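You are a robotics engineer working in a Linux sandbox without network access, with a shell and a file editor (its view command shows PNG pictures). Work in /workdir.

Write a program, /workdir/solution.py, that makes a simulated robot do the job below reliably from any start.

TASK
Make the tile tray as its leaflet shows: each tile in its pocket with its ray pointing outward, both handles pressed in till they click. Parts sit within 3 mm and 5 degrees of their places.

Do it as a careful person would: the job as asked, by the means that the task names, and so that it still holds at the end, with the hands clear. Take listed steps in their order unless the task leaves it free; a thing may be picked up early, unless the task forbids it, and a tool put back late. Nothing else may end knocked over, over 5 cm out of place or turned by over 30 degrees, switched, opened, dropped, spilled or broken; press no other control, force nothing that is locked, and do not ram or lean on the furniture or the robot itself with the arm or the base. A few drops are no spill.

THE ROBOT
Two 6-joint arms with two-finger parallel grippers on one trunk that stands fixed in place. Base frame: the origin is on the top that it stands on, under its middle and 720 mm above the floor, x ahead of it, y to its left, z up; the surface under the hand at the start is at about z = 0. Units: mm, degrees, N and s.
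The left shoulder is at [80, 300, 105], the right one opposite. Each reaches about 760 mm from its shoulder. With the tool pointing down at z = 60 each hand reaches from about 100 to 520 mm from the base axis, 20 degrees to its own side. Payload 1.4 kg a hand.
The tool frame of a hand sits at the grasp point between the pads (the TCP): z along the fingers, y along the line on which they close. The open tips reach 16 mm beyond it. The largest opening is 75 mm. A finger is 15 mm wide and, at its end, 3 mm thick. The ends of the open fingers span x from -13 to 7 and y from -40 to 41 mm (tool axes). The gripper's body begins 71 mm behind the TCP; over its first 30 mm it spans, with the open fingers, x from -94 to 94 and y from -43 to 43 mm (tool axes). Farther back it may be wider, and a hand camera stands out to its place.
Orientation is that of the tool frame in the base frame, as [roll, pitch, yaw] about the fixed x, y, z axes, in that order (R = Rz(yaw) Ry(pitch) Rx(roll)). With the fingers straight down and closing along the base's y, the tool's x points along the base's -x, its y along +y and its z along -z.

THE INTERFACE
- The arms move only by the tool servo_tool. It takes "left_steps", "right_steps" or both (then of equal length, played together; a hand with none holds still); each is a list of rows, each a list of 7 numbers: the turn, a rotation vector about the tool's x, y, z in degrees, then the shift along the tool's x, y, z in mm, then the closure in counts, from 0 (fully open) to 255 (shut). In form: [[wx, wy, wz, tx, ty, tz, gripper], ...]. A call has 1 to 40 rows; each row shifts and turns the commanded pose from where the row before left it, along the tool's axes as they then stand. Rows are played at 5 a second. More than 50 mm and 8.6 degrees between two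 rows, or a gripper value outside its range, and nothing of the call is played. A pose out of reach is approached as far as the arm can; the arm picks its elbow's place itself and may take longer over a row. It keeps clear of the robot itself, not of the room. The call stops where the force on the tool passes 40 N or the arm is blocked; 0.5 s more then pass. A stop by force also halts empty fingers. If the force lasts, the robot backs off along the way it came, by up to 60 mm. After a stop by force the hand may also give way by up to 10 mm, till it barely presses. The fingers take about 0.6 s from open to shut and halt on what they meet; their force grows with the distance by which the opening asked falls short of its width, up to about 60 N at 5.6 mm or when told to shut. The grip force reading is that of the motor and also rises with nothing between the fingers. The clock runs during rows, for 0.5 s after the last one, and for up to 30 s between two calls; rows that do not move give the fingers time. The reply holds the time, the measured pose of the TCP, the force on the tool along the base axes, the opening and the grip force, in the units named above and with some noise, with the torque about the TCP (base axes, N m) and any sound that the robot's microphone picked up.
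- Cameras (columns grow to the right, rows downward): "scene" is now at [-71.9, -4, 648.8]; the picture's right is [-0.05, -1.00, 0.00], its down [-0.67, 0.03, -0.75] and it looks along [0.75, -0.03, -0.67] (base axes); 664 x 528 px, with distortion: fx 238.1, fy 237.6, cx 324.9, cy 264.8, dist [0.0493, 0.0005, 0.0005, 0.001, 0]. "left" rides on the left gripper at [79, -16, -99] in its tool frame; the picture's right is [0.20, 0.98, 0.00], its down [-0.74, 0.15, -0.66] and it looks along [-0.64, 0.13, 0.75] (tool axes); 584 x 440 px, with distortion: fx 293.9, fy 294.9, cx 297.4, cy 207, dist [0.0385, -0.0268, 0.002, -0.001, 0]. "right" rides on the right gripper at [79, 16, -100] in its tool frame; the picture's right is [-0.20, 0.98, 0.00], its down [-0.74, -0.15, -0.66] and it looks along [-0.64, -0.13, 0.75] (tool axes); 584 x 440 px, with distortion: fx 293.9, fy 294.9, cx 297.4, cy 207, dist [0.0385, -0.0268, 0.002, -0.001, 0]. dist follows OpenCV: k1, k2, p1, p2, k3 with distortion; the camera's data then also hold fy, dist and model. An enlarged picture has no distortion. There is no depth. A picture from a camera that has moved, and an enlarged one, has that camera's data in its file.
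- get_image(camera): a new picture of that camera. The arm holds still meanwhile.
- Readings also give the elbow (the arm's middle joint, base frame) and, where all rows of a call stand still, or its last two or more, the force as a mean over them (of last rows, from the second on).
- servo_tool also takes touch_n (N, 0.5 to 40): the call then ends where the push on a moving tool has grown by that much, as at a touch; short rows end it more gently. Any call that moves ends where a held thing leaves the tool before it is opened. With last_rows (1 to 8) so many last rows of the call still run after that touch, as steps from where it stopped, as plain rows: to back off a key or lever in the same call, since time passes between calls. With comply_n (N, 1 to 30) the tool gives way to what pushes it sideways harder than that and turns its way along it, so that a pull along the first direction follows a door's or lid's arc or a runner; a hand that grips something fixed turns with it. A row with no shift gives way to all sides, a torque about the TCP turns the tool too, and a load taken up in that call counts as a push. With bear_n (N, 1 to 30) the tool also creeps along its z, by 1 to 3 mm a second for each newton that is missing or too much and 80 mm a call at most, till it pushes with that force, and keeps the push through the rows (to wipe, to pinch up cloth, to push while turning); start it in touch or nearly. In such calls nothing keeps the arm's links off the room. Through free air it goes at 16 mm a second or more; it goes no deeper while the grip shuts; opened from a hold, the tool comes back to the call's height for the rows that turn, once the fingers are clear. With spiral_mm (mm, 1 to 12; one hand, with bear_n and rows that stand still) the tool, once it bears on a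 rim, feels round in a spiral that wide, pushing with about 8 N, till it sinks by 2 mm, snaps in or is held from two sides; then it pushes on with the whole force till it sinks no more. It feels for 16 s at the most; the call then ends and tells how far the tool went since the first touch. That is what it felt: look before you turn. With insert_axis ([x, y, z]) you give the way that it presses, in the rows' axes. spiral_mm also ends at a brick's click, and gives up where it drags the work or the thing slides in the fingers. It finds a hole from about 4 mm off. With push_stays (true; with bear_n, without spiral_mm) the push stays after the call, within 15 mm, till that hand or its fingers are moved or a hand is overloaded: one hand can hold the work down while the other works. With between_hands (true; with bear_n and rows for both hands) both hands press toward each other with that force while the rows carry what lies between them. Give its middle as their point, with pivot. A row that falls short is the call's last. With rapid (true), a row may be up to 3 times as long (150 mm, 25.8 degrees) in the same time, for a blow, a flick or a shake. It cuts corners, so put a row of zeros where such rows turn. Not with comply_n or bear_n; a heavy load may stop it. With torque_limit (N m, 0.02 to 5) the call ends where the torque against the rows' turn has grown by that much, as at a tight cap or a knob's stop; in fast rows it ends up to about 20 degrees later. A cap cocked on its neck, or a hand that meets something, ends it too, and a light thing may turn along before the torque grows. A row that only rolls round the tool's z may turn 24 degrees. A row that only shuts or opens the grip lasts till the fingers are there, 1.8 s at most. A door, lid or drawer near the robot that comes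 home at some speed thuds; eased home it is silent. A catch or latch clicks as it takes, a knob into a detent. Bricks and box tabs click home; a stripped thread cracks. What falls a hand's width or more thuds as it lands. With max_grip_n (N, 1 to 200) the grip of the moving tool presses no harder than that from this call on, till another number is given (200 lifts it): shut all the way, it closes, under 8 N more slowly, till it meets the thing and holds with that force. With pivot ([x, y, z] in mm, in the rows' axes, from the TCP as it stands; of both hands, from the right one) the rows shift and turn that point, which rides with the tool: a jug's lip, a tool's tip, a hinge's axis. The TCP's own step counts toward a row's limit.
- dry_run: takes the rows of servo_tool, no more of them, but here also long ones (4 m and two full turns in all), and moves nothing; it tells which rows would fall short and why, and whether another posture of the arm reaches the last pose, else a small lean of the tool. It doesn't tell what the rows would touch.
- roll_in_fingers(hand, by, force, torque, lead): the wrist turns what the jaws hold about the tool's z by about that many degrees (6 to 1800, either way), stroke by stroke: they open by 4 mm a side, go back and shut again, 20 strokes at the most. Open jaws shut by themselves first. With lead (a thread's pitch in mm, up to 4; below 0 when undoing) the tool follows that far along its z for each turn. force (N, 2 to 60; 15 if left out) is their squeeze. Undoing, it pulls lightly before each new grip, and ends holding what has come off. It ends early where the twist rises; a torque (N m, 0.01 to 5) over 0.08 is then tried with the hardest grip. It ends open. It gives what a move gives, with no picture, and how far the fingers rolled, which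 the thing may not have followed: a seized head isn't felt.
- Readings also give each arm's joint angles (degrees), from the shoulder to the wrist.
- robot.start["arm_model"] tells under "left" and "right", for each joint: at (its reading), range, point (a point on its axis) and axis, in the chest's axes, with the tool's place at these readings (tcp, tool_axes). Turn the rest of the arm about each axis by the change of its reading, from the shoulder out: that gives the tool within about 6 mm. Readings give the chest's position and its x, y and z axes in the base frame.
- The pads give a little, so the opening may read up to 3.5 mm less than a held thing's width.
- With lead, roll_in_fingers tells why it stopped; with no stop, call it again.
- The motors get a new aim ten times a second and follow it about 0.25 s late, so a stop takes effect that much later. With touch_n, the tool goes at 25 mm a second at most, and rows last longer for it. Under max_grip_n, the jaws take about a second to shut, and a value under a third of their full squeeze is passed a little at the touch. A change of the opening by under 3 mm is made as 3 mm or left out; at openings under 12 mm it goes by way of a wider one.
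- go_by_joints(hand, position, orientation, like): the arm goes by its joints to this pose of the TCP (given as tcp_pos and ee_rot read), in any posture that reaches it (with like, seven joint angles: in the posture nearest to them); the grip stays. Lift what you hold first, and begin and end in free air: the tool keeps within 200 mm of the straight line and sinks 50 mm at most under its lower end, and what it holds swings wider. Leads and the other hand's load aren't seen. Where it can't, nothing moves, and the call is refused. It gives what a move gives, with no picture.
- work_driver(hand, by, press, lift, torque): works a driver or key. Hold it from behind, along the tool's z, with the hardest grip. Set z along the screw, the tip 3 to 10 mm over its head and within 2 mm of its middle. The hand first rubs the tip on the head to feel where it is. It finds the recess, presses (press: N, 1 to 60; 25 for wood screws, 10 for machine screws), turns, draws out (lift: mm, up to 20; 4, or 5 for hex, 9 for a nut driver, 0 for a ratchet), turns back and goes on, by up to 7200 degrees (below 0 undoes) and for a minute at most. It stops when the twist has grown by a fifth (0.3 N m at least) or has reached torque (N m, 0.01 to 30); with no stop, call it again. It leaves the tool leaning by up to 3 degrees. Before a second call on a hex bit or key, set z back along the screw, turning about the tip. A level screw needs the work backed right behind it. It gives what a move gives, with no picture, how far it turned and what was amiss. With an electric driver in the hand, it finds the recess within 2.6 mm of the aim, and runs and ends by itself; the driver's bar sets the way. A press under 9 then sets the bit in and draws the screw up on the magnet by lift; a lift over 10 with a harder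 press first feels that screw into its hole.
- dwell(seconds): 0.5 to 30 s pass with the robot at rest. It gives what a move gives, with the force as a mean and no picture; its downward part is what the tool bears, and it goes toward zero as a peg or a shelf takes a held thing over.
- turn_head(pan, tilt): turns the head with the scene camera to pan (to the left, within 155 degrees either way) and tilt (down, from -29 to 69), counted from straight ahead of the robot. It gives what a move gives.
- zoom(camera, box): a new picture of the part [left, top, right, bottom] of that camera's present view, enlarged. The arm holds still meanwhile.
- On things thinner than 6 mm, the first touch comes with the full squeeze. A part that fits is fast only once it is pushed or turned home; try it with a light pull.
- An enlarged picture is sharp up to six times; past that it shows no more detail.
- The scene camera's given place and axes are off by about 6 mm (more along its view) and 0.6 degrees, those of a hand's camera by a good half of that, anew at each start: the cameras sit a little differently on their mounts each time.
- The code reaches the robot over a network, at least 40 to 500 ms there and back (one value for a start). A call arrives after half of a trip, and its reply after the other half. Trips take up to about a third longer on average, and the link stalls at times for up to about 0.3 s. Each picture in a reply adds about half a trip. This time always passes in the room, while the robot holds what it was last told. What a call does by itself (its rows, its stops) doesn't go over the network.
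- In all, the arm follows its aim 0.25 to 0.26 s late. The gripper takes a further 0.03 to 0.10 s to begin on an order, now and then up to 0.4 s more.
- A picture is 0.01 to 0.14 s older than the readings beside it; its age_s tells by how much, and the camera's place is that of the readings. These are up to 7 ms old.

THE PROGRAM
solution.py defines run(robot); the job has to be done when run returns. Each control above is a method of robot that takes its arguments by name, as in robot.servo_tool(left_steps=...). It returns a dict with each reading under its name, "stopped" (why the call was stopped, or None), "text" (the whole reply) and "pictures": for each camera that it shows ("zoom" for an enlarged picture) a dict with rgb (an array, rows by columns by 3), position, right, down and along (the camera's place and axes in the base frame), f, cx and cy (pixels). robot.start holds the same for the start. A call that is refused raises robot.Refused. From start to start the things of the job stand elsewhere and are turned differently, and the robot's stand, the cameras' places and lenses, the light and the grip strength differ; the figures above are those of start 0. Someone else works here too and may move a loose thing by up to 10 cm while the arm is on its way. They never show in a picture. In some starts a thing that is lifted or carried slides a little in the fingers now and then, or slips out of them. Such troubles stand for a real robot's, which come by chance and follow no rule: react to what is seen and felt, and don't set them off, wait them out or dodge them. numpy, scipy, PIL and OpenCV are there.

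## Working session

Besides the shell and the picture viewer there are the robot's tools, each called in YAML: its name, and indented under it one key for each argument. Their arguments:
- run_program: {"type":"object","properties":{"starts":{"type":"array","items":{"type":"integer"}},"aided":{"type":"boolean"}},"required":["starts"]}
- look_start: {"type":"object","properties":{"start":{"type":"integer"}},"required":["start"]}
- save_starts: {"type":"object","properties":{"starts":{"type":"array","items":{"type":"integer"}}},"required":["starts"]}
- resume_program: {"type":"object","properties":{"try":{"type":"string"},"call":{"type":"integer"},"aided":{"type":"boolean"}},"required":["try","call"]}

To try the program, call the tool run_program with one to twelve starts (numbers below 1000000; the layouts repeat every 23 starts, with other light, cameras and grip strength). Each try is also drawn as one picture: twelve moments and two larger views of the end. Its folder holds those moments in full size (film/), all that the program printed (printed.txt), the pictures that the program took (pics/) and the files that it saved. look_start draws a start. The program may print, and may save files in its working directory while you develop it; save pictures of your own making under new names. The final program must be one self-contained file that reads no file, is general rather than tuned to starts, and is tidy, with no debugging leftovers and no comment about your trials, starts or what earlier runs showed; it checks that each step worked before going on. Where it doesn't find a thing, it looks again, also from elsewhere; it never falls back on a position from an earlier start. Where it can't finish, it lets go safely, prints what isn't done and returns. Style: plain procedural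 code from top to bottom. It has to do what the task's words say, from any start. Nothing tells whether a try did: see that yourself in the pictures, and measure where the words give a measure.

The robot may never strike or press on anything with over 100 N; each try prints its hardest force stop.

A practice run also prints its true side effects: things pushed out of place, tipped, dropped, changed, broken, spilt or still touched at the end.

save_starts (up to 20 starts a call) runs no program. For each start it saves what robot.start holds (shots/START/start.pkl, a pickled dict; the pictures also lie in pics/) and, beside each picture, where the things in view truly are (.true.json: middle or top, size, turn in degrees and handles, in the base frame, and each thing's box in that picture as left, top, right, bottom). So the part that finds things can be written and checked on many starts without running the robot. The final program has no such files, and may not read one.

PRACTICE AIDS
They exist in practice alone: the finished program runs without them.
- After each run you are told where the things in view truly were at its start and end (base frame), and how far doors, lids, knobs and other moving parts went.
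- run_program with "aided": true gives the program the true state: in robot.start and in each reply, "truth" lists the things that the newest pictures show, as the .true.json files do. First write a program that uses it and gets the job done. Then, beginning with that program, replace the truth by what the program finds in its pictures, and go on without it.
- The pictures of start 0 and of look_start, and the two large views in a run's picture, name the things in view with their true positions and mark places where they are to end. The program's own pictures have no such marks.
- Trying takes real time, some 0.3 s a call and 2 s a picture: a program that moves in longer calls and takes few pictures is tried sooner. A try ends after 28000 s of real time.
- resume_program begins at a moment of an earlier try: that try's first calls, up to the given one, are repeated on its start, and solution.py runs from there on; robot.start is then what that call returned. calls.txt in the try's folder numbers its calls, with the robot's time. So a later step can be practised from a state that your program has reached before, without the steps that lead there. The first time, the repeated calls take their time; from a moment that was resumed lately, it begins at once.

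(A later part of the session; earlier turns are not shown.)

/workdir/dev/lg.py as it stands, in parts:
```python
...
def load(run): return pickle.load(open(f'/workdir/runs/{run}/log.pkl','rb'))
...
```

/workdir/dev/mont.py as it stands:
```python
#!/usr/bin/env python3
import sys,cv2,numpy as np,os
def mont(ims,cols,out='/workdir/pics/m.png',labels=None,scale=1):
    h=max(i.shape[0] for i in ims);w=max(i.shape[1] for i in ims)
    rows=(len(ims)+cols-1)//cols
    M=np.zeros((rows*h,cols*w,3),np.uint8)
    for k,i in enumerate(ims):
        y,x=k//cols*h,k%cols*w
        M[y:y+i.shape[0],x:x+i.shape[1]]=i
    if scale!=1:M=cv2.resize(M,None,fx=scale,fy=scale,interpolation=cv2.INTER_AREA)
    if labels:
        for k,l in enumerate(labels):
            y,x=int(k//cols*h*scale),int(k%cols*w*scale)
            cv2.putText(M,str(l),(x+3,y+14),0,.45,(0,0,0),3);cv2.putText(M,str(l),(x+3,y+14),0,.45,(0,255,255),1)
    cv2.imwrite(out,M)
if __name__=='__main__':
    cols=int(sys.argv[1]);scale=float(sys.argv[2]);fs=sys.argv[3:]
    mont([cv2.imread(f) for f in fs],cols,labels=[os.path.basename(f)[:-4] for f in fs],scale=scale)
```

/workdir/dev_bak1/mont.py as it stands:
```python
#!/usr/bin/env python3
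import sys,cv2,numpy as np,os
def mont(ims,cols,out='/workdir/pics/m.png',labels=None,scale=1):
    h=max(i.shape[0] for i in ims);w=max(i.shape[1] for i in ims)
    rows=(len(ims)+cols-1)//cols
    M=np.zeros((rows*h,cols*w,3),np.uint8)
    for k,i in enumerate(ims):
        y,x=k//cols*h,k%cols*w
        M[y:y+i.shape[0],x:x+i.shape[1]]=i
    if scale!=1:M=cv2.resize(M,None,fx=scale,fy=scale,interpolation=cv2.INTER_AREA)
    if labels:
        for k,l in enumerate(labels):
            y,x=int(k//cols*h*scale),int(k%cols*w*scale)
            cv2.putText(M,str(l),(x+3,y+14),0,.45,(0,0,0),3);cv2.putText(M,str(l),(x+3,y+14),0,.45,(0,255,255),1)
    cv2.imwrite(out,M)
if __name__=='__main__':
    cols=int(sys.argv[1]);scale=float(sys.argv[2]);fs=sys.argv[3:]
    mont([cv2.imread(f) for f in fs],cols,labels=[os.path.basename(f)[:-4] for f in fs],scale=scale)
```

run_program:
  starts: [0,1,2,3,4,5]
  aided: true

```text
start 0: the program ran to its end; ended at 900 s after 583 calls; force stops 0; side effects: none; picture: runs/018_start0/film.png
truly, at the start (base frame, mm): teal tile middle [320.0, 428.0, 15.0], turned -151.0 degrees; blue tile middle [395.0, 450.0, 15.0], turned 15.0 degrees; purple tile middle [323.0, -307.0, 15.0], turned -133.0 degrees; green tile middle [295.0, -401.0, 15.0], turned 147.0 degrees; yellow tile middle [502.0, 333.0, 15.0], turned -9.0 degrees; pink tile middle [258.0, -225.0, 15.0], turned 65.0 degrees; white tile middle [499.0, 455.0, 15.0], turned -101.0 degrees; orange tile middle [464.0, -260.0, 15.0], turned 5.0 degrees; red tile middle [403.0, 365.0, 15.0], turned -117.0 degrees; tray handle middle [450.0, 109.0, 23.0], turned 178.0 degrees; tray handle middle [395.0, -163.0, 21.0], turned 96.0 degrees; tile work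 board middle [355.0, 245.0, 11.0], turned -90.0 degrees; tile parts board middle [375.0, -340.0, 5.0], turned -90.0 degrees; tray frame middle [310.0, 147.0, 17.0], turned -90.0 degrees; tile tray leaflet middle [644.0, -14.0, 133.0], turned -91.0 degrees
truly, at the end (base frame, mm): teal tile middle [362.0, 201.0, 24.0], turned -90.0 degrees; blue tile middle [363.0, 148.0, 24.0], turned -90.0 degrees; purple tile middle [363.0, 94.0, 24.0], turned -90.0 degrees; green tile middle [310.0, 199.0, 24.0], turned -90.0 degrees; yellow tile middle [310.0, 146.0, 24.0], turned -90.0 degrees; pink tile middle [310.0, 93.0, 24.0], turned -90.0 degrees; white tile middle [256.0, 200.0, 24.0], turned -90.0 degrees; orange tile middle [257.0, 146.0, 24.0], turned -90.0 degrees; red tile middle [258.0, 92.0, 24.0], turned -90.0 degrees; tray handle middle [309.0, 245.0, 36.0], turned -90.0 degrees; tray handle middle [311.0, 49.0, 36.0], turned -90.0 degrees; tray frame middle [310.0, 147.0, 17.0], turned -90.0 degrees; tile work board middle [355.0, 245.0, 11.0], turned -90.0 degrees; tile parts board middle [375.0, -340.0, 5.0], turned -90.0 degrees; tile tray leaflet middle [644.0, -14.0, 133.0], turned -91.0 degrees

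start 1: the program ran to its end; ended at 1753 s after 1030 calls; force stops 0; side effects: none; picture: runs/018_start1/film.png
truly, at the start (base frame, mm): teal tile middle [463.0, 465.0, 15.0], turned 99.0 degrees; purple tile middle [281.0, -464.0, 15.0], turned -105.0 degrees; green tile middle [366.0, -292.0, 15.0], turned 86.0 degrees; yellow tile middle [386.0, 480.0, 12.0], turned -178.0 degrees; pink tile middle [240.0, -182.0, 5.0], turned 172.0 degrees; white tile middle [466.0, 376.0, 15.0], turned -106.0 degrees; orange tile middle [371.0, -420.0, 15.0], turned 164.0 degrees; red tile middle [344.0, 319.0, 15.0], turned -14.0 degrees; tray handle middle [470.0, 230.0, 33.0], turned 0.0 degrees; tray handle middle [485.0, 46.0, 16.0], turned -27.0 degrees; tile work board middle [355.0, 245.0, 11.0], turned -90.0 degrees; tile parts board middle [391.0, -385.0, 5.0], turned -89.0 degrees; tray frame middle [310.0, 147.0, 17.0], turned -90.0 degrees; tile tray leaflet middle [640.0, 10.0, 133.0], turned -90.0 degrees
truly, at the end (base frame, mm): teal tile middle [362.0, 199.0, 24.0], turned -90.0 degrees; blue tile middle [362.0, 146.0, 24.0], turned -90.0 degrees; purple tile middle [363.0, 94.0, 24.0], turned -90.0 degrees; green tile middle [310.0, 199.0, 24.0], turned -90.0 degrees; yellow tile middle [309.0, 146.0, 24.0], turned 90.0 degrees; pink tile middle [309.0, 94.0, 24.0], turned -90.0 degrees; white tile middle [256.0, 199.0, 24.0], turned -90.0 degrees; orange tile middle [257.0, 147.0, 24.0], turned -90.0 degrees; red tile middle [257.0, 92.0, 24.0], turned -90.0 degrees; tray handle middle [309.0, 244.0, 36.0], turned -90.0 degrees; tray handle middle [309.0, 48.0, 36.0], turned 90.0 degrees; tray frame middle [309.0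, 146.0, 17.0], turned -90.0 degrees; tile work board middle [355.0, 245.0, 11.0], turned -90.0 degrees; tile parts board middle [391.0, -385.0, 5.0], turned -89.0 degrees; tile tray leaflet middle [640.0, 10.0, 133.0], turned -90.0 degrees

start 2: the program ran to its end; ended at 1616 s after 917 calls; force stops 0; side effects: none; picture: runs/018_start2/film.png
truly, at the start (base frame, mm): teal tile middle [262.0, 405.0, 15.0], turned 94.0 degrees; blue tile middle [411.0, 438.0, 15.0], turned -58.0 degrees; purple tile middle [457.0, -236.0, 15.0], turned 118.0 degrees; green tile middle [266.0, -403.0, 15.0], turned 178.0 degrees; yellow tile middle [462.0, 339.0, 15.0], turned -84.0 degrees; pink tile middle [269.0, -197.0, 15.0], turned -85.0 degrees; white tile middle [498.0, 452.0, 15.0], turned 74.0 degrees; orange tile middle [366.0, -352.0, 15.0], turned 144.0 degrees; red tile middle [286.0, 480.0, 12.0], turned 91.0 degrees; tray handle middle [470.0, 230.0, 33.0], turned 0.0 degrees; tray handle middle [379.0, -174.0, 13.0], turned 90.0 degrees; tile parts board middle [363.0, -340.0, 5.0], turned -90.0 degrees; tile work board middle [355.0, 245.0, 11.0], turned -90.0 degrees; tray frame middle [310.0, 147.0, 17.0], turned -90.0 degrees; tile tray leaflet middle [640.0, 10.0, 133.0], turned -90.0 degrees
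truly, at the end (base frame, mm): teal tile middle [364.0, 199.0, 24.0], turned -90.0 degrees; blue tile middle [363.0, 147.0, 24.0], turned -90.0 degrees; purple tile middle [364.0, 93.0, 24.0], turned -91.0 degrees; green tile middle [311.0, 199.0, 24.0], turned -90.0 degrees; yellow tile middle [311.0, 146.0, 24.0], turned -90.0 degrees; pink tile middle [310.0, 94.0, 24.0], turned -90.0 degrees; white tile middle [258.0, 200.0, 24.0], turned -90.0 degrees; orange tile middle [258.0, 147.0, 24.0], turned -90.0 degrees; red tile middle [258.0, 93.0, 24.0], turned -90.0 degrees; tray handle middle [310.0, 49.0, 36.0], turned -90.0 degrees; tray handle middle [311.0, 245.0, 36.0], turned -90.0 degrees; tray frame middle [310.0, 147.0, 17.0], turned -90.0 degrees; tile work board middle [355.0, 245.0, 11.0], turned -90.0 degrees; tile parts board middle [363.0, -340.0, 5.0], turned -90.0 degrees; tile tray leaflet middle [640.0, 10.0, 133.0], turned -90.0 degrees

start 3: the program ran to its end; ended at 1474 s after 885 calls; force stops 0; side effects: none; picture: runs/018_start3/film.png
truly, at the start (base frame, mm): teal tile middle [211.0, 509.0, 15.0], turned 170.0 degrees; blue tile middle [357.0, 497.0, 15.0], turned -17.0 degrees; purple tile middle [279.0, -393.0, 15.0], turned 166.0 degrees; green tile middle [334.0, -303.0, 15.0], turned 21.0 degrees; yellow tile middle [451.0, 446.0, 15.0], turned 149.0 degrees; pink tile middle [431.0, -336.0, 15.0], turned -67.0 degrees; white tile middle [331.0, 408.0, 15.0], turned 163.0 degrees; orange tile middle [400.0, -212.0, 15.0], turned 13.0 degrees; red tile middle [226.0, 377.0, 15.0], turned 12.0 degrees; tray handle middle [353.0, 44.0, 6.0], turned 91.0 degrees; tray handle middle [422.0,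 185.0, 16.0], turned -82.0 degrees; tile parts board middle [321.0, -327.0, 5.0], turned -94.0 degrees; tile work board middle [305.0, 295.0, 11.0], turned -90.0 degrees; tray frame middle [260.0, 197.0, 17.0], turned -90.0 degrees; tile tray leaflet middle [597.0, 62.0, 133.0], turned -90.0 degrees
truly, at the end (base frame, mm): teal tile middle [314.0, 250.0, 24.0], turned -90.0 degrees; blue tile middle [313.0, 198.0, 24.0], turned -90.0 degrees; purple tile middle [313.0, 143.0, 24.0], turned -90.0 degrees; green tile middle [262.0, 249.0, 24.0], turned -90.0 degrees; yellow tile middle [261.0, 197.0, 24.0], turned 90.0 degrees; pink tile middle [260.0, 144.0, 24.0], turned -90.0 degrees; white tile middle [207.0, 250.0, 24.0], turned -90.0 degrees; orange tile middle [207.0, 197.0, 24.0], turned -90.0 degrees; red tile middle [208.0, 143.0, 24.0], turned -90.0 degrees; tray handle middle [261.0, 295.0, 36.0], turned -90.0 degrees; tray handle middle [261.0, 99.0, 36.0], turned -90.0 degrees; tray frame middle [261.0, 197.0, 17.0], turned -90.0 degrees; tile work board middle [305.0, 295.0, 11.0], turned -90.0 degrees; tile parts board middle [321.0, -327.0, 5.0], turned -94.0 degrees; tile tray leaflet middle [597.0, 62.0, 133.0], turned -90.0 degrees

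start 4: the program ran to its end; ended at 5525 s after 2693 calls; force stops 1, the hardest at 40 N; side effects: none; picture: runs/018_start4/film.png
truly, at the start (base frame, mm): teal tile middle [224.0, 582.0, 12.0], turned 5.0 degrees; blue tile middle [384.0, 579.0, 13.0], turned -154.0 degrees; purple tile middle [463.0, -233.0, 15.0], turned -171.0 degrees; green tile middle [284.0, -245.0, 15.0], turned 143.0 degrees; yellow tile middle [516.0, 513.0, 13.0], turned -104.0 degrees; pink tile middle [390.0, -160.0, 15.0], turned 60.0 degrees; white tile middle [365.0, 445.0, 15.0], turned 3.0 degrees; orange tile middle [461.0, -153.0, 15.0], turned 82.0 degrees; red tile middle [276.0, 430.0, 15.0], turned -18.0 degrees; tray handle middle [452.0, 191.0, 23.0], turned -125.0 degrees; tray handle middle [399.0, 26.0, 6.0], turned -148.0 degrees; tile parts board middle [343.0, -253.0, 5.0], turned -100.0 degrees; tile work board middle [355.0, 345.0, 11.0], turned -90.0 degrees; tray frame middle [310.0, 247.0, 17.0], turned -90.0 degrees; order tray middle [430.0, 980.0, 195.0], turned -90.0 degrees
truly, at the end (base frame, mm): teal tile middle [218.0, 88.0, 5.0], turned -89.0 degrees; blue tile middle [229.0, 24.0, 5.0], turned -74.0 degrees; purple tile middle [369.0, -60.0, 5.0], turned -130.0 degrees; green tile middle [317.0, 56.0, 5.0], turned -90.0 degrees; yellow tile middle [521.0, 479.0, 5.0], turned -81.0 degrees; pink tile middle [249.0, -36.0, 5.0], turned -27.0 degrees; white tile middle [280.0, 5.0, 15.0], turned -152.0 degrees; orange tile middle [311.0, -16.0, 5.0], turned -90.0 degrees; red tile middle [266.0, 74.0, 10.0], turned -173.0 degrees; tray handle middle [384.0, 68.0, 12.0], turned 122.0 degrees; tray handle middle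 [384.0, 6.0, 6.0], turned -70.0 degrees; tile parts board middle [343.0, -253.0, 5.0], turned -100.0 degrees; tile tray leaflet middle [647.0, 97.0, 133.0], turned -90.0 degrees; tray frame middle [272.0, 350.0, 17.0], turned -94.0 degrees; tile work board middle [324.0, 444.0, 11.0], turned -94.0 degrees

start 5: the program ran to its end; ended at 3214 s after 1892 calls; force stops 0; side effects: none; picture: runs/018_start5/film.png
truly, at the start (base frame, mm): teal tile middle [445.0, 334.0, 15.0], turned 2.0 degrees; blue tile middle [348.0, 481.0, 12.0], turned 93.0 degrees; purple tile middle [352.0, -245.0, 15.0], turned 88.0 degrees; green tile middle [433.0, -345.0, 15.0], turned -89.0 degrees; yellow tile middle [464.0, 422.0, 15.0], turned -93.0 degrees; pink tile middle [225.0, -221.0, 15.0], turned 1.0 degrees; white tile middle [523.0, 268.0, 12.0], turned -132.0 degrees; orange tile middle [456.0, -236.0, 15.0], turned -162.0 degrees; red tile middle [299.0, 343.0, 15.0], turned -30.0 degrees; tray handle middle [426.0, 139.0, 16.0], turned 174.0 degrees; tray handle middle [481.0, -91.0, 6.0], turned 5.0 degrees; tile work board middle [355.0, 245.0, 11.0], turned -90.0 degrees; tile parts board middle [337.0, -326.0, 5.0], turned -92.0 degrees; tray frame middle [310.0, 147.0, 17.0], turned -90.0 degrees; tile tray leaflet middle [640.0, 10.0, 133.0], turned -90.0 degrees
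truly, at the end (base frame, mm): teal tile middle [363.0, 201.0, 24.0], turned -90.0 degrees; blue tile middle [364.0, 147.0, 24.0], turned -90.0 degrees; purple tile middle [363.0, 95.0, 24.0], turned -89.0 degrees; green tile middle [310.0, 200.0, 24.0], turned -90.0 degrees; yellow tile middle [310.0, 146.0, 24.0], turned -90.0 degrees; pink tile middle [220.0, -30.0, 5.0], turned -88.0 degrees; white tile middle [299.0, -40.0, 5.0], turned -86.0 degrees; orange tile middle [257.0, 147.0, 24.0], turned -90.0 degrees; red tile middle [218.0, -102.0, 5.0], turned 30.0 degrees; tray handle middle [301.0, -120.0, 6.0], turned -90.0 degrees; tray handle middle [391.0, -58.0, 6.0], turned -89.0 degrees; tile work board middle [355.0, 245.0, 11.0], turned -90.0 degrees; tray frame middle [310.0, 147.0, 17.0], turned -90.0 degrees; tile parts board middle [337.0, -326.0, 5.0], turned -92.0 degrees; tile tray leaflet middle [640.0, 10.0, 133.0], turned -90.0 degrees
```

```bash
cd /workdir; for s in 0 1 2 3; do echo == $s; grep -v "^ *$" runs/018_start$s/printed.txt | grep -E "FAIL|UNLOAD|STOP|NOT IN|SEARCH|out of reach|not done|False|None|survey" | cut -c1-200; done
```

```text
== 0
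[8 18s] survey 11 missing []
[323 523s] NOT IN PLACE purple [-1.3 -0.4  1.8 -1.3 -0.5 -0.5] truth (array([-1. ,  0. , -0.4]), 0.0, 0)
[329 530s] PICK FAILED purple 74.9
[332 534s] plan purple [361.   86.1  28.6] yaw -0 tilt 1 None
== 1
[8 17s] survey 11 missing []
[197 333s] NOT IN PLACE green [ -0.6  -0.6   2.8 -14.8   0.3  -0.1] truth (array([-1. , -1. , -0.4]), 0.0, 0)
[200 338s] plan green [310.1 203.7  25.8] yaw -0 tilt 1 None
[206 353s] PICK FAILED green 75.0
[229 388s]   measure None slid [ 0.  0.  0. -0. -0. -0.] off None true [0.  0.  6.6]
[229 388s]   line_up False
[229 388s] UNLOAD left green 47.1
[278 462s] NOT IN PLACE green [ -0.7  -0.5   2.9 -16.2   1.6  -0.5] truth (array([-1. ,  0. , -0.4]), 0.0, 0)
[330 547s] STOPPED stopped in row 6 (left hand): the held thing left the tool; the commanded pose is now the measured one
[330 547s] PICK FAILED pink 0.0
[330 547s] UNLOAD left pink 0.0
[346 584s]   measure None slid [0. 0. 0. 0. 0. 0.] off None true [ 4.  -3.  19.6]
[346 584s]   line_up False
[346 584s] UNLOAD left pink 47.1
[393 668s] NOT IN PLACE pink [-0.3  1.4  2.   0.8  0.1  0.1] truth (array([ 0. ,  1. , -0.4]), 0.0, 0)
[535 897s]   line_up False
[535 897s] UNLOAD left purple 47.1
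[594 1001s]   line_up False
[594 1001s] UNLOAD left purple 47.1
[654 1104s]   line_up False
[654 1104s] UNLOAD left purple 47.1
[704 1187s]   line_up False
[704 1187s] UNLOAD left purple 47.1
[776 1302s] NOT IN PLACE white [ 0.2 -1.9  1.9 -0.1  1.3  0.2] truth (array([ 0. ,  0. , -0.4]), 0.0, 0)
[789 1327s] PICK FAILED white 59.8
[792 1332s] plan white [256.2 203.6  28.6] yaw -1 tilt 3 None
[798 1349s] PICK FAILED white 75.0
[809 1368s] PICK FAILED white 53.9
[815 1380s] PICK FAILED white 75.0
[821 1390s] PICK FAILED white 75.0
[827 1409s] PICK FAILED white 75.0
[833 1424s] PICK FAILED white 75.0
[836 1428s] plan white [255.6 203.   28.7] yaw -2 tilt 3 None
not done: white
[886 1507s]   measure None slid [ 0.  0.  0.  0. -0. -0.] at None true [([310.0, 245.0, 48.0], -90.0, 0), ([485.0, 46.0, 16.0], -25.0, 90)] [309.0, 146.0, 17.0]
[886 1507s]   line_up False
[886 1507s] UNLOAD left first handle 10.8
== 2
[8 18s] survey 11 missing []
[64 128s] NOT IN PLACE yellow [-1.8  1.3  3.8 -0.1 -0.  -0.1] truth (array([-1. ,  0. , -0.4]), 0.0, 0)
[73 146s]   grip False 55.8 [ 0.4  0.9 -1.3  0.2  0.  -0. ]
[76 150s] PICK FAILED yellow 69.8
[101 187s] NOT IN PLACE yellow [-1.   0.6  1.2 -0.1 -0.1 -0.3] truth (array([ 0. , -1. , -0.4]), -1.0, 0)
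[107 198s]   examine left yellow None
[107 198s] PICK FAILED yellow 74.9
[119 219s]   measure None slid [0. 0. 0. 0. 0. 0.] off None true [ 2.  -2.  24.6]
[119 219s]   line_up False
[119 219s] UNLOAD left yellow 46.8
[296 513s] NOT IN PLACE green [  0.7   0.    4.1 -16.4   0.8  -0.6] truth (array([ 1. , -1. , -0.4]), -1.0, 0)
[299 519s] plan green [316.7 204.9  25.2] yaw -0 tilt 1 None
[302 526s] plan green [316.7 202.   26.7] yaw -1 tilt 2 None
[308 540s] PICK FAILED green 75.1
[311 543s] plan green [316.7 203.9  27.4] yaw -0 tilt 1 None
[317 559s] PICK FAILED green 75.1
[323 566s] PICK FAILED green 75.1
[508 901s] NOT IN PLACE purple [-6.  -0.3  9.   0.5  1.   0.4] truth (array([ 0. , -1. , -0.4]), 0.0, 0)
[514 911s] PICK FAILED purple 75.1
[585 1029s] NOT IN PLACE white [-2.3  0.6  5.4  0.3  0.4 -0.3] truth (array([-1. ,  0. , -0.4]), 0.0, 0)
[597 1052s] PICK FAILED white 59.9
[612 1082s] PICK FAILED white 59.9
[626 1115s] PICK FAILED white 59.9
[670 1186s] PICK FAILED red 69.8
[688 1220s] PICK FAILED red 69.8
[706 1252s] PICK FAILED red 69.8
== 3
[8 18s] survey 11 missing []
[52 107s]   measure None slid [ 0.  0.  0.  0. -0.  0.] off None true [ 0.   3.  23.6]
[52 107s]   line_up False
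[52 107s] UNLOAD left yellow 47.0
[69 136s] STOPPED stopped in row 6 (left hand): the held thing left the tool; the commanded pose is now the measured one
[69 136s] PICK FAILED yellow 0.0
[69 136s] UNLOAD left yellow 0.0
[133 233s] STOPPED stopped in row 7 (right hand): the held thing left the tool; the commanded pose is now the measured one
[133 233s] PICK FAILED orange 3.4
[133 233s] UNLOAD right orange 3.4
[227 385s] NOT IN PLACE green [-0.8 -0.4  1.1 -3.3  1.  -0.5] truth (array([-1. ,  0. , -0.4]), 0.0, 0)
[230 391s] plan green [267.1 247.8  28.2] yaw 0 tilt 2 None
[236 406s] PICK FAILED green 75.0
[242 419s] PICK FAILED green 75.0
[248 434s] PICK FAILED green 75.0
[297 516s] NOT IN PLACE green [ 1.  -3.1  2.2 -4.7  5.6 -1.7] truth (array([ 1. , -1. , -0.4]), 0.0, 0)
[303 530s] PICK FAILED green 75.0
[312 547s]   grip False 55.7 [-0.4 -0.9 -1.3  0.5 -0.2 -0.1]
[315 551s] PICK FAILED green 69.7
not done: green
[349 612s]   measure None slid [ 0.  0.  0. -0. -0. -0.] off None true [ 0.  -2.  23.6]
[349 612s]   line_up False
[349 612s] UNLOAD left pink 47.0
[485 826s] NOT IN PLACE white [-0.6 -1.5  1.5 -0.3  1.3  0.6] truth (array([-1. ,  0. , -0.4]), 0.0, 0)
[491 841s] PICK FAILED white 75.0
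[494 845s] plan white [215.9 249.8  24.9] yaw -0 tilt 3 None
[505 867s] PICK FAILED white 70.0
[516 886s] PICK FAILED white 59.9
[527 908s] PICK FAILED white 59.9
[530 910s] plan white [214.7 247.8  28.6] yaw 0 tilt 2 None
[536 930s] PICK FAILED white 75.0
[542 945s] PICK FAILED white 75.0
[545 949s] plan white [215.9 250.   24.7] yaw -0 tilt 2 None
not done: white
[814 1356s]   line_up False
[814 1356s] UNLOAD left second handle 11.2
```

```bash
cd /workdir; grep -v "^ *$" runs/018_start4/printed.txt | grep -v best_handle | cut -c1-210 | head -70
```

```text
[8 18s] survey 10 missing ['yellow']
[25 59s] cal left [  0.3   0.    0.1  -2.9  -0.5  -0.5 -10.1 -13.5   3.8   0.4   0.4  -0.3] [-2.2 -0.5  7.3]
[39 86s] cal right [-0.4 -0.1  0.3 -1.2 -0.5  2.5 -9.1 -7.4 -2.   0.  -0.3 -0.1] [ 4.2 -4.2 -0.5]
[39 86s] SEARCH yellow None
[49 112s] survey 10 missing ['yellow']
[79 182s] STOPPED stopped in row 7 (right hand): the arm was blocked; the commanded pose is now the measured one
[80 184s] SEARCH yellow None
[90 205s] survey 10 missing ['yellow']
[120 277s] STOPPED stopped in row 7 (right hand): the arm was blocked; the commanded pose is now the measured one
[121 278s] SEARCH yellow None
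[131 299s] survey 10 missing ['yellow']
[162 370s] SEARCH yellow None
[165 379s] STOPPED stopped in row 2 (right hand): the arm was blocked; the commanded pose is now the measured one
[173 392s] survey 10 missing ['yellow']
[204 462s] SEARCH yellow None
[207 471s] STOPPED stopped in row 3 (right hand): the arm was blocked; the commanded pose is now the measured one
[215 484s] survey 10 missing ['yellow']
[245 556s] STOPPED stopped in row 7 (right hand): the arm was blocked; the commanded pose is now the measured one
[246 558s] SEARCH yellow None
[256 578s] survey 10 missing ['yellow']
[287 650s] SEARCH yellow None
[290 660s] STOPPED stopped in row 2 (right hand): the arm was blocked; the commanded pose is now the measured one
[298 672s] survey 10 missing ['yellow']
[329 742s] SEARCH yellow None
[332 751s] STOPPED stopped in row 2 (right hand): the arm was blocked; the commanded pose is now the measured one
[340 764s] survey 10 missing ['yellow']
[371 833s] SEARCH yellow None
[381 854s] survey 10 missing ['yellow']
[411 923s] STOPPED stopped in row 7 (right hand): the force on the tool passed its limit at 40 N (the readings are from after the stop); the commanded pose is now the measured one
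[412 925s] SEARCH yellow None
[422 946s] survey 10 missing ['yellow']
not done: yellow
[456 1020s]   examine left blue [-1.5  2.7  0.8  2.6 -1.3]
[456 1020s] plan blue [384.6 569.9  17.2] yaw -61 tilt 14 ('left', 'fit', 2.9, 70, array([-0. , -4.1, 10.9]), 18)
[459 1025s]   examine left blue [-0.3 -0.   1.   2.  -0.7]
[469 1047s]   grip True 47.6 [ 6.7  3.1 -7.7  1.4  0.3 -0.6]
[473 1053s]   measure [-1.2 -0.1  0.1  0.3  0.1 -0.2] slid [ 0.6  0.1 -1.9  0.9  0.7 -1.3] off [14.5 -5.6  6.4 -1.5  0.1  1. ] true [15.  -7.   6.6]
[481 1072s]   line_up False
[481 1072s] UNLOAD left blue 47.3
[485 1086s]   let go; lag [3.9 1.8 4.7 1.6 1.4 0.1]
[491 1095s]   examine left blue [-86.4 -14.5   2.4  -0.5   0. ]
[491 1095s] plan blue [224.6  10.5   9.9] yaw 127 tilt 0 ('left', 'fit', 0.0, 70, array([0. , 1.5, 9.5]), 0)
[494 1102s]   examine left blue [-85.3 -15.3   1.8  -0.7   0.2]
[504 1124s]   grip True 47.3 [-1.  -8.8 -3.   0.1 -1.  -0.7]
[508 1135s]   measure None slid [ 0.2 -0.2 -0.8 -0.2 -0.8  0.3] off None true [ 88.  -44.    2.6]
[508 1135s]   line_up False
[508 1135s] UNLOAD left blue 47.3
[513 1151s]   let go; lag [ 5.4 -2.7  3.2  1.  -0.8 -0.8]
[519 1162s]   examine left blue [-82.8  25.9   2.2  -0.2   0.1]
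[519 1162s] plan blue [225.2  -0.1  10.2] yaw 100 tilt 0 ('left', 'fit', 0.0, 70, array([-0. , -1.5,  9.5]), 0)
[522 1167s]   examine left blue [-82.5  25.4   1.6  -0.2   0.2]
[532 1189s]   grip True 47.3 [ 2.2  9.  -2.6 -0.3 -0.4 -1. ]
[536 1196s]   measure None slid [ 2.8  0.2 -0.5 -0.2  0.8  1.4] off None true [  44.  -144.    -0.4]
[536 1196s]   line_up False
[536 1196s] UNLOAD left blue 47.3
[540 1205s]   let go; lag [ 5.3 -0.2  2.3  1.4  0.3  0. ]
[546 1212s]   examine left blue [-39.1 100.    2.3  -0.7   0.1]
[546 1212s] plan blue [225.9   1.    9.8] yaw 0 tilt 0 ('left', 'fit', 0.0, 70, array([1.5, 0. , 9.5]), 0)
[549 1220s]   examine left blue [-38.4 100.    1.6  -0.4   0.1]
[559 1242s]   grip True 47.3 [ 4.2  9.5 -2.6 -0.2 -0.5 -1. ]
[563 1247s]   measure None slid [-0.5  0.3  1.  -0.1  7.1  0.2] off None true [  32.  -143.     2.6]
[563 1247s]   line_up False
[563 1247s] UNLOAD left blue 47.3
[567 1256s]   let go; lag [ 7.9  0.5  1.4  1.2  0.5 -0.2]
[573 1264s]   examine left blue [-40.2  99.7   2.   -0.5   0.1]
[573 1264s] plan blue [223.8   2.7  10. ] yaw 1 tilt 0 ('left', 'fit', 0.0, 70, array([1.5, 0. , 9.5]), 0)
[576 1269s]   examine left blue [-38.1 100.    1.7  -0.1   0.1]
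[586 1291s]   grip True 47.6 [ 3.   8.7 -2.8 -0.2 -0.8 -1. ]
[590 1297s]   measure None slid [ 2.9  0.4 -0.9 -0.2 -0.6  1.9] off None true [  32.  -145.     4.6]
[590 1297s]   line_up False
```

```bash
cd /workdir; grep -v "^ *$" runs/018_start5/printed.txt | grep -E "FAIL|UNLOAD|STOP|IN PLACE|SEARCH|out of reach|not done|False|None|survey|cal" | cut -c1-170 | head -50; echo; grep -v "^ *$" runs/018_start5/printed.txt | grep -A14 "plan pink" | cut -c1-200 | head -50
```

```text
[8 16s] survey 11 missing []
[25 53s] cal left [-1.   0.1  1.6 -1.9  1.8 -0.1  2.4 -0.6  8.1  0.2 -0.2 -0.2] [ 3.  -0.3 -1.3]
[39 75s] cal right [-0.7  0.3  0.5  1.6 -2.  -2.1 -1.9  3.4  0.2  0.  -0.2 -0. ] [1.2 0.8 1.6]
[67 112s] IN PLACE yellow [-1.  -0.6  0.2 -0.1  0.8  0.1] truth (array([-1. ,  0. , -0.4]), 0.0, 0)
[85 141s] PICK FAILED blue 70.0
[118 191s] IN PLACE blue [ 0.5  0.1 -0.1  0.6 -0.5 -0. ] truth (array([ 1. ,  0. , -0.4]), 0.0, 0)
[169 263s] IN PLACE orange [ 0.3 -0.6  0.5  0.1  1.2  0.1] truth (array([ 1. , -1. , -0.4]), 0.0, 0)
[222 331s] IN PLACE green [-0.7  0.2  0.7 -0.8  0.3 -0. ] truth (array([ 0. , -1. , -0.4]), 0.0, 0)
[254 383s]   measure None slid [ 0.  0.  0.  0.  0. -0.] off None true [ 2.  -3.  24.6]
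[254 383s]   line_up False
[254 383s] UNLOAD left pink 47.0
[276 424s]   measure None slid [ 0.  0.  0.  0. -0. -0.] off None true [ 5.  -2.  24.6]
[276 424s]   line_up False
[276 424s] UNLOAD left pink 47.0
[297 461s]   measure None slid [ 0.  0.  0. -0.  0. -0.] off None true [ 3.  -2.  22.6]
[297 461s]   line_up False
[297 461s] UNLOAD left pink 47.0
[320 502s]   measure None slid [ 0.  0.  0. -0.  0.  0.] off None true [ 3.  -1.  23.6]
[320 502s]   line_up False
[320 502s] UNLOAD left pink 47.0
[342 540s]   measure None slid [0. 0. 0. 0. 0. 0.] off None true [ 3.  -3.  24.6]
[342 540s]   line_up False
[342 540s] UNLOAD left pink 47.2
[363 580s]   measure None slid [ 0.  0.  0. -0.  0. -0.] off None true [ 2.   0.  26.6]
[363 580s]   line_up False
[363 580s] UNLOAD left pink 47.2
[384 615s]   measure None slid [ 0.  0.  0.  0. -0.  0.] off None true [ 4.   0.  22.6]
[384 615s]   line_up False
[384 615s] UNLOAD left pink 47.0
[405 652s]   measure None slid [ 0.  0.  0. -0.  0. -0.] off None true [ 3.  -2.  23.6]
[405 652s]   line_up False
[405 652s] UNLOAD left pink 47.0
[427 692s]   measure None slid [ 0.  0.  0.  0. -0.  0.] off None true [ 2.  -3.  24.6]
[427 692s]   line_up False
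[427 692s] UNLOAD left pink 47.0
not done: pink
[460 740s] IN PLACE teal [ 0.6  0.9 -0.6  0.3  0.6  0. ] truth (array([ 0. ,  1. , -0.4]), 0.0, 0)
[519 828s] IN PLACE purple [-0.8  1.1  0.7 -0.2 -0.9  0.6] truth (array([-1. ,  0. , -0.4]), 0.0, 0)
[523 836s] TEXT left hand out of reach, approached as far as the arm can: row 7 (row 7: joint 4 at its end (1 is at the shoulder); short by 3.0 mm and 3.0 degrees)
[525 838s] PICK FAILED white 74.9
[529 845s] TEXT left hand out of reach, approached as far as the arm can: row 8 (row 8: joint 4 at its end (1 is at the shoulder); short by 1.0 mm and 3.0 degrees)
[531 847s] PICK FAILED white 74.9
[535 856s] TEXT left hand out of reach, approached as far as the arm can: row 14 (row 14: joint 4 at its end (1 is at the shoulder); short by 3.0 mm and 3.0 degrees)
[537 858s] PICK FAILED white 74.9
[575 922s]   line_up False
[575 922s] UNLOAD left white 47.2
[612 990s]   line_up False
[612 990s] UNLOAD left white 47.2
[649 1057s]   line_up False
[649 1057s] UNLOAD left white 47.0

[226 337s] plan pink [ 215.6 -222.8   20. ] yaw 90 tilt 0 ('right', 'set aside', 6.0, 70, array([1.5, 0. , 9.5]), 0)
[229 343s]   examine right pink [-10.5   1.1  -1.4  -0.7   0.2]
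[233 350s]   grip True 47.2 [-0.5  0.1 -1.   0.4 -0.1 -0.4]
[238 360s]   let go; lag [-0.7  1.5  0.9  0.2  0.1 -0.1]
[245 370s]   examine left pink [-4.8  0.8  3.8 -0.2  0.1]
[245 370s] plan pink [222.2 -29.2   9.8] yaw -0 tilt 0 ('left', 'fit', 0.0, 70, array([-0. , -1.5,  9.5]), 0)
[248 374s]   examine left pink [-5.   1.   3.9 -0.5  0.1]
[251 379s]   grip True 47.0 [-1.7  1.1 -1.5  0.1 -0.1 -0.3]
[254 383s]   measure None slid [ 0.  0.  0.  0.  0. -0.] off None true [ 2.  -3.  24.6]
[254 383s]   line_up False
[254 383s] UNLOAD left pink 47.0
[258 390s]   let go; lag [-0.3 -0.8  4.1 -0.1 -0.1  0.2]
[265 402s]   examine right pink [-4.8  2.4  0.5 -0.   0.1]
[265 402s] plan pink [218.2 -30.6  10. ] yaw 1 tilt 0 ('left', 'fit', 0.0, 70, array([-0. , -1.5,  9.5]), 0)
[269 413s]   examine left pink [-4.4  1.1  3.7 -0.7  0.1]
[273 420s]   grip True 47.0 [-0.2 -0.3 -1.7 -0.  -0.2 -0.3]
[276 424s]   measure None slid [ 0.  0.  0.  0. -0. -0.] off None true [ 5.  -2.  24.6]
[276 424s]   line_up False
[276 424s] UNLOAD left pink 47.0
[280 431s]   let go; lag [-0.6 -1.5  2.6  0.1 -0.   0. ]
[287 442s]   examine right pink [-8.   1.9 -0.3 -0.2  0.1]
[287 442s] plan pink [215.  -31.1  10.2] yaw 1 tilt 0 ('left', 'fit', 0.0, 70, array([-0. , -1.5,  9.5]), 0)
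[291 452s]   examine left pink [-4.8  1.   3.9 -0.9  0.1]
[294 457s]   grip True 47.0 [-1.3  0.8  0.1 -0.2 -0.3 -0.4]
[297 461s]   measure None slid [ 0.  0.  0. -0.  0. -0.] off None true [ 3.  -2.  22.6]
[297 461s]   line_up False
[297 461s] UNLOAD left pink 47.0
[301 467s]   let go; lag [-0.9 -0.4  4.   0.1 -0.  -0.1]
[308 479s]   examine right pink [-5.5  1.6 -0.1 -0.1  0. ]
[308 479s] plan pink [217.5 -29.4   9.9] yaw 1 tilt 0 ('left', 'fit', 0.0, 70, array([-0. , -1.5,  9.5]), 0)
[312 489s]   examine left pink [-3.4  0.8  4.  -0.8  0.1]
[317 498s]   grip True 47.0 [-0.6  0.7  0.  -0.  -0.1 -0.3]
[320 502s]   measure None slid [ 0.  0.  0. -0.  0.  0.] off None true [ 3.  -1.  23.6]
[320 502s]   line_up False
[320 502s] UNLOAD left pink 47.0
[324 508s]   let go; lag [-0.8 -1.6  3.9  0.1 -0.  -0.1]
[331 520s]   examine right pink [-7.   1.8 -0.3 -0.4  0.1]
[331 520s] plan pink [216.  -31.2  10.2] yaw 1 tilt 0 ('left', 'fit', 0.0, 70, array([-0. , -1.5,  9.5]), 0)
[335 529s]   examine left pink [-3.7  1.4  4.  -0.9  0.1]
[339 536s]   grip True 47.2 [-0.5  0.8 -1.8 -0.1 -0.2 -0.2]
[342 540s]   measure None slid [0. 0. 0. 0. 0. 0.] off None true [ 3.  -3.  24.6]
[342 540s]   line_up False
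[342 540s] UNLOAD left pink 47.2
[346 546s]   let go; lag [ 0.  -0.5  3.8 -0.4 -0.3  0.1]
[353 560s]   examine right pink [-5.4  3.1  0.2 -0.2  0.2]
[353 560s] plan pink [218.7 -29.9  10.2] yaw 1 tilt 0 ('left', 'fit', 0.0, 70, array([-0. , -1.5,  9.5]), 0)
[357 571s]   examine left pink [-4.2  1.5  4.2 -0.9  0.1]
[360 576s]   grip True 47.2 [ 0.2  0.3 -1.6 -0.   0.1 -0.1]
[363 580s]   measure None slid [ 0.  0.  0. -0.  0. -0.] off None true [ 2.   0.  26.6]
[363 580s]   line_up False
```

```bash
cd /workdir; grep -v "^ *$" runs/018_start1/printed.txt | awk -F'[][ ]' '$2>=500 && $2<=600' | cut -c1-200; cat > /tmp/a.py <<'E'
import sys; sys.path.insert(0,'/workdir/dev')
exec(open('/workdir/dev/lg.py').read())
L=load('018_start4')
for x in L:
    if 'reply' in x and x['n'] in (76,77,78,79,80,81,119,120,121,164,165,166,410,411,412) and 'left_tcp_pos' in x['reply']:
        r=x['reply'];print(x['n'],x['call'],r['left_tcp_pos'],r['left_ee_rot'],'R',r['right_tcp_pos'],r['right_ee_rot'],r['right_wrist_force'],r['right_elbow'])
E
python3 /tmp/a.py
```

```text
[503 843s]   measure [-3.5 -1.   1.3 -0.5 -0.6  0.1] slid [-0.1 -0.6  0.5 -0.4 -0.1 -0. ] off [ 1.1  1.3  7.3 -0.1  0.2 -0.3] true [1.  3.  7.6]
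[507 848s]   measure [-1.4 -0.4  2.8  0.1 -0.  -0.5] slid [ 0.2  0.2 -0.2 -0.2 -0.1 -0.1] off [-2.1  0.8  8.1 -0.6 -0.6  0.6] true [-1.   2.   9.6]
[517 866s]   measure [ 0.9 -2.6  0.6 -0.   1.8 -2.4] slid [ 0.   0.3  0.1 -0.2 -0.2  0. ] off [-0.   4.4 11.7  0.1 -1.9  1.8] true [2.  2.  8.6]
[524 877s]   measure [-2.8 -1.1  0.7 -0.5  0.1 -0.5] slid [-0.1 -0.1  0.  -0.1  0.1 -0. ] off [ 1.4 -3.1  5.9  0.6  1.5 -1.9] true [ 1.  -2.   5.6]
[534 894s]   measure [-2.6 -1.3  0.5 -0.6  0.1 -0.4] slid [ 0.1  0.  -0.   0.   0.  -0. ] off [-0.1 -0.7  8.5  0.2  0.  -0. ] true [0.  0.  7.6]
[535 897s]   line_up False
[535 897s] UNLOAD left purple 47.1
[539 906s]   let go; lag [ 0.4 -0.4  7.  -0.1 -0.2  0.1]
[546 919s]   examine right purple [-4.1 -0.6 -0.3  0.1  0.1]
[546 919s] plan purple [219.9 -28.6  10.2] yaw 0 tilt 0 ('left', 'fit', 2.0, 70, array([-0. , -1.5,  9.5]), 0)
[550 930s]   examine left purple [-3.9 -3.1  5.4 -0.8  0.1]
[554 938s]   grip True 47.1 [ 0.6  0.7 -0.3 -0.1 -0.1 -0.3]
[558 942s]   measure [ 0.8  0.1  2.5 -0.1  0.  -0.1] slid [-0.1  0.  -1.  -0.3 -0.9 -0.6] off [ 2.3  1.2 21.6 -0.5 -0.4  0.9] true [ 5.   2.  22.6]
[566 956s]   measure [-1.4 -2.   0.5 -0.4  0.6 -1.1] slid [-0.   0.1 -0.1 -0.3 -0.1 -0.1] off [ 2.4  3.9 11.2  0.1 -0.6  1.1] true [ 3.   3.  10.6]
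[576 973s]   measure [-2.2 -1.4  0.6 -0.6  0.3 -0.8] slid [-0.  -0.3  0.2 -0.3  0.  -0. ] off [ 0.2 -0.5  5.9  0.1  0.1 -0.4] true [0.  0.  5.6]
[581 980s]   measure [ 0.9 -2.8  0.7 -0.   1.9 -2.4] slid [-0.   0.2 -0.2 -0.1  0.   0. ] off [-1.9  3.8 11.3 -0.7 -1.6  1.8] true [0.  1.  8.6]
[586 987s]   measure [-2.6 -1.3  0.6 -0.6  0.2 -0.5] slid [-0.1  0.3 -0.1 -0.2 -0.1  0. ] off [ 1.1 -2.9  6.4  0.5  1.8 -1.8] true [ 1.  -2.   5.6]
[591 994s]   measure [ 0.4 -2.4  0.6 -0.   1.6 -2.2] slid [ 0.4 -0.4  0.2  0.  -0.1  0. ] off [-2.1  3.5 10.4 -0.7 -1.4  1.6] true [-1.   1.   8.6]
[594 1001s]   line_up False
[594 1001s] UNLOAD left purple 47.1
[598 1009s]   let go; lag [ 0.2 -0.5  6.9 -0.1  0.  -0. ]
77 servo_tool [299.3, 334.1, 127.1] [179.1, -2.7, -174.9] R [251.7, -466.1, 140.6] [179.6, -0.8, 132.7] [1.5, -0.1, 1.6] [96.0, -332.9, 367.0]
79 servo_tool [299.6, 333.5, 127.1] [179.2, -2.7, -175.0] R [394.4, -467.2, 146.4] [179.0, 6.7, 149.4] [-0.6, -0.5, -0.3] [186.9, -365.1, 339.0]
80 servo_tool [299.5, 333.9, 127.1] [179.2, -2.7, -175.0] R [370.8, -453.7, 174.6] [179.0, 6.8, 149.5] [1.0, -0.6, 0.2] [166.1, -354.1, 349.9]
81 servo_tool [271.1, 337.9, 127.3] [179.2, -2.3, -172.7] R [370.7, -453.6, 174.6] [179.0, 6.8, 149.5] [1.8, -0.7, 1.4] [166.1, -354.1, 349.9]
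120 servo_tool [298.9, 330.9, 127.7] [179.0, -2.8, -174.8] R [400.2, -460.0, 145.8] [178.9, 7.1, 150.3] [0.3, -0.3, 0.3] [188.0, -361.9, 339.0]
121 servo_tool [298.8, 331.1, 127.7] [179.0, -2.8, -174.8] R [387.1, -453.1, 172.2] [179.0, 6.6, 150.3] [-0.5, 1.0, -2.1] [181.8, -359.1, 342.0]
164 servo_tool [-66.9, 597.9, 130.8] [179.1, -3.2, -65.0] R [390.9, -458.8, 152.3] [179.3, 3.6, 150.2] [-4.2, 0.3, -1.0] [195.0, -367.0, 333.9]
165 servo_tool [-66.3, 598.7, 130.9] [179.1, -3.1, -65.2] R [388.5, -455.3, 152.6] [179.2, 3.1, 150.1] [-0.1, 0.8, 0.0] [194.0, -365.1, 336.1]
166 servo_tool [-66.6, 598.5, 130.9] [179.1, -3.1, -65.1] R [389.7, -456.3, 152.4] [179.2, 3.5, 150.0] [-0.8, -0.2, -0.1] [194.0, -365.1, 336.1]
411 servo_tool [307.9, 325.3, 112.7] [178.0, -4.1, -175.4] R [400.3, -462.2, 149.2] [178.9, 7.6, 149.9] [-0.8, 0.5, -0.5] [188.0, -362.8, 338.9]
412 servo_tool [307.8, 325.6, 112.7] [178.0, -4.1, -175.4] R [376.3, -449.1, 176.1] [178.9, 7.4, 150.0] [1.9, -1.0, 1.4] [168.0, -351.8, 349.1]
```

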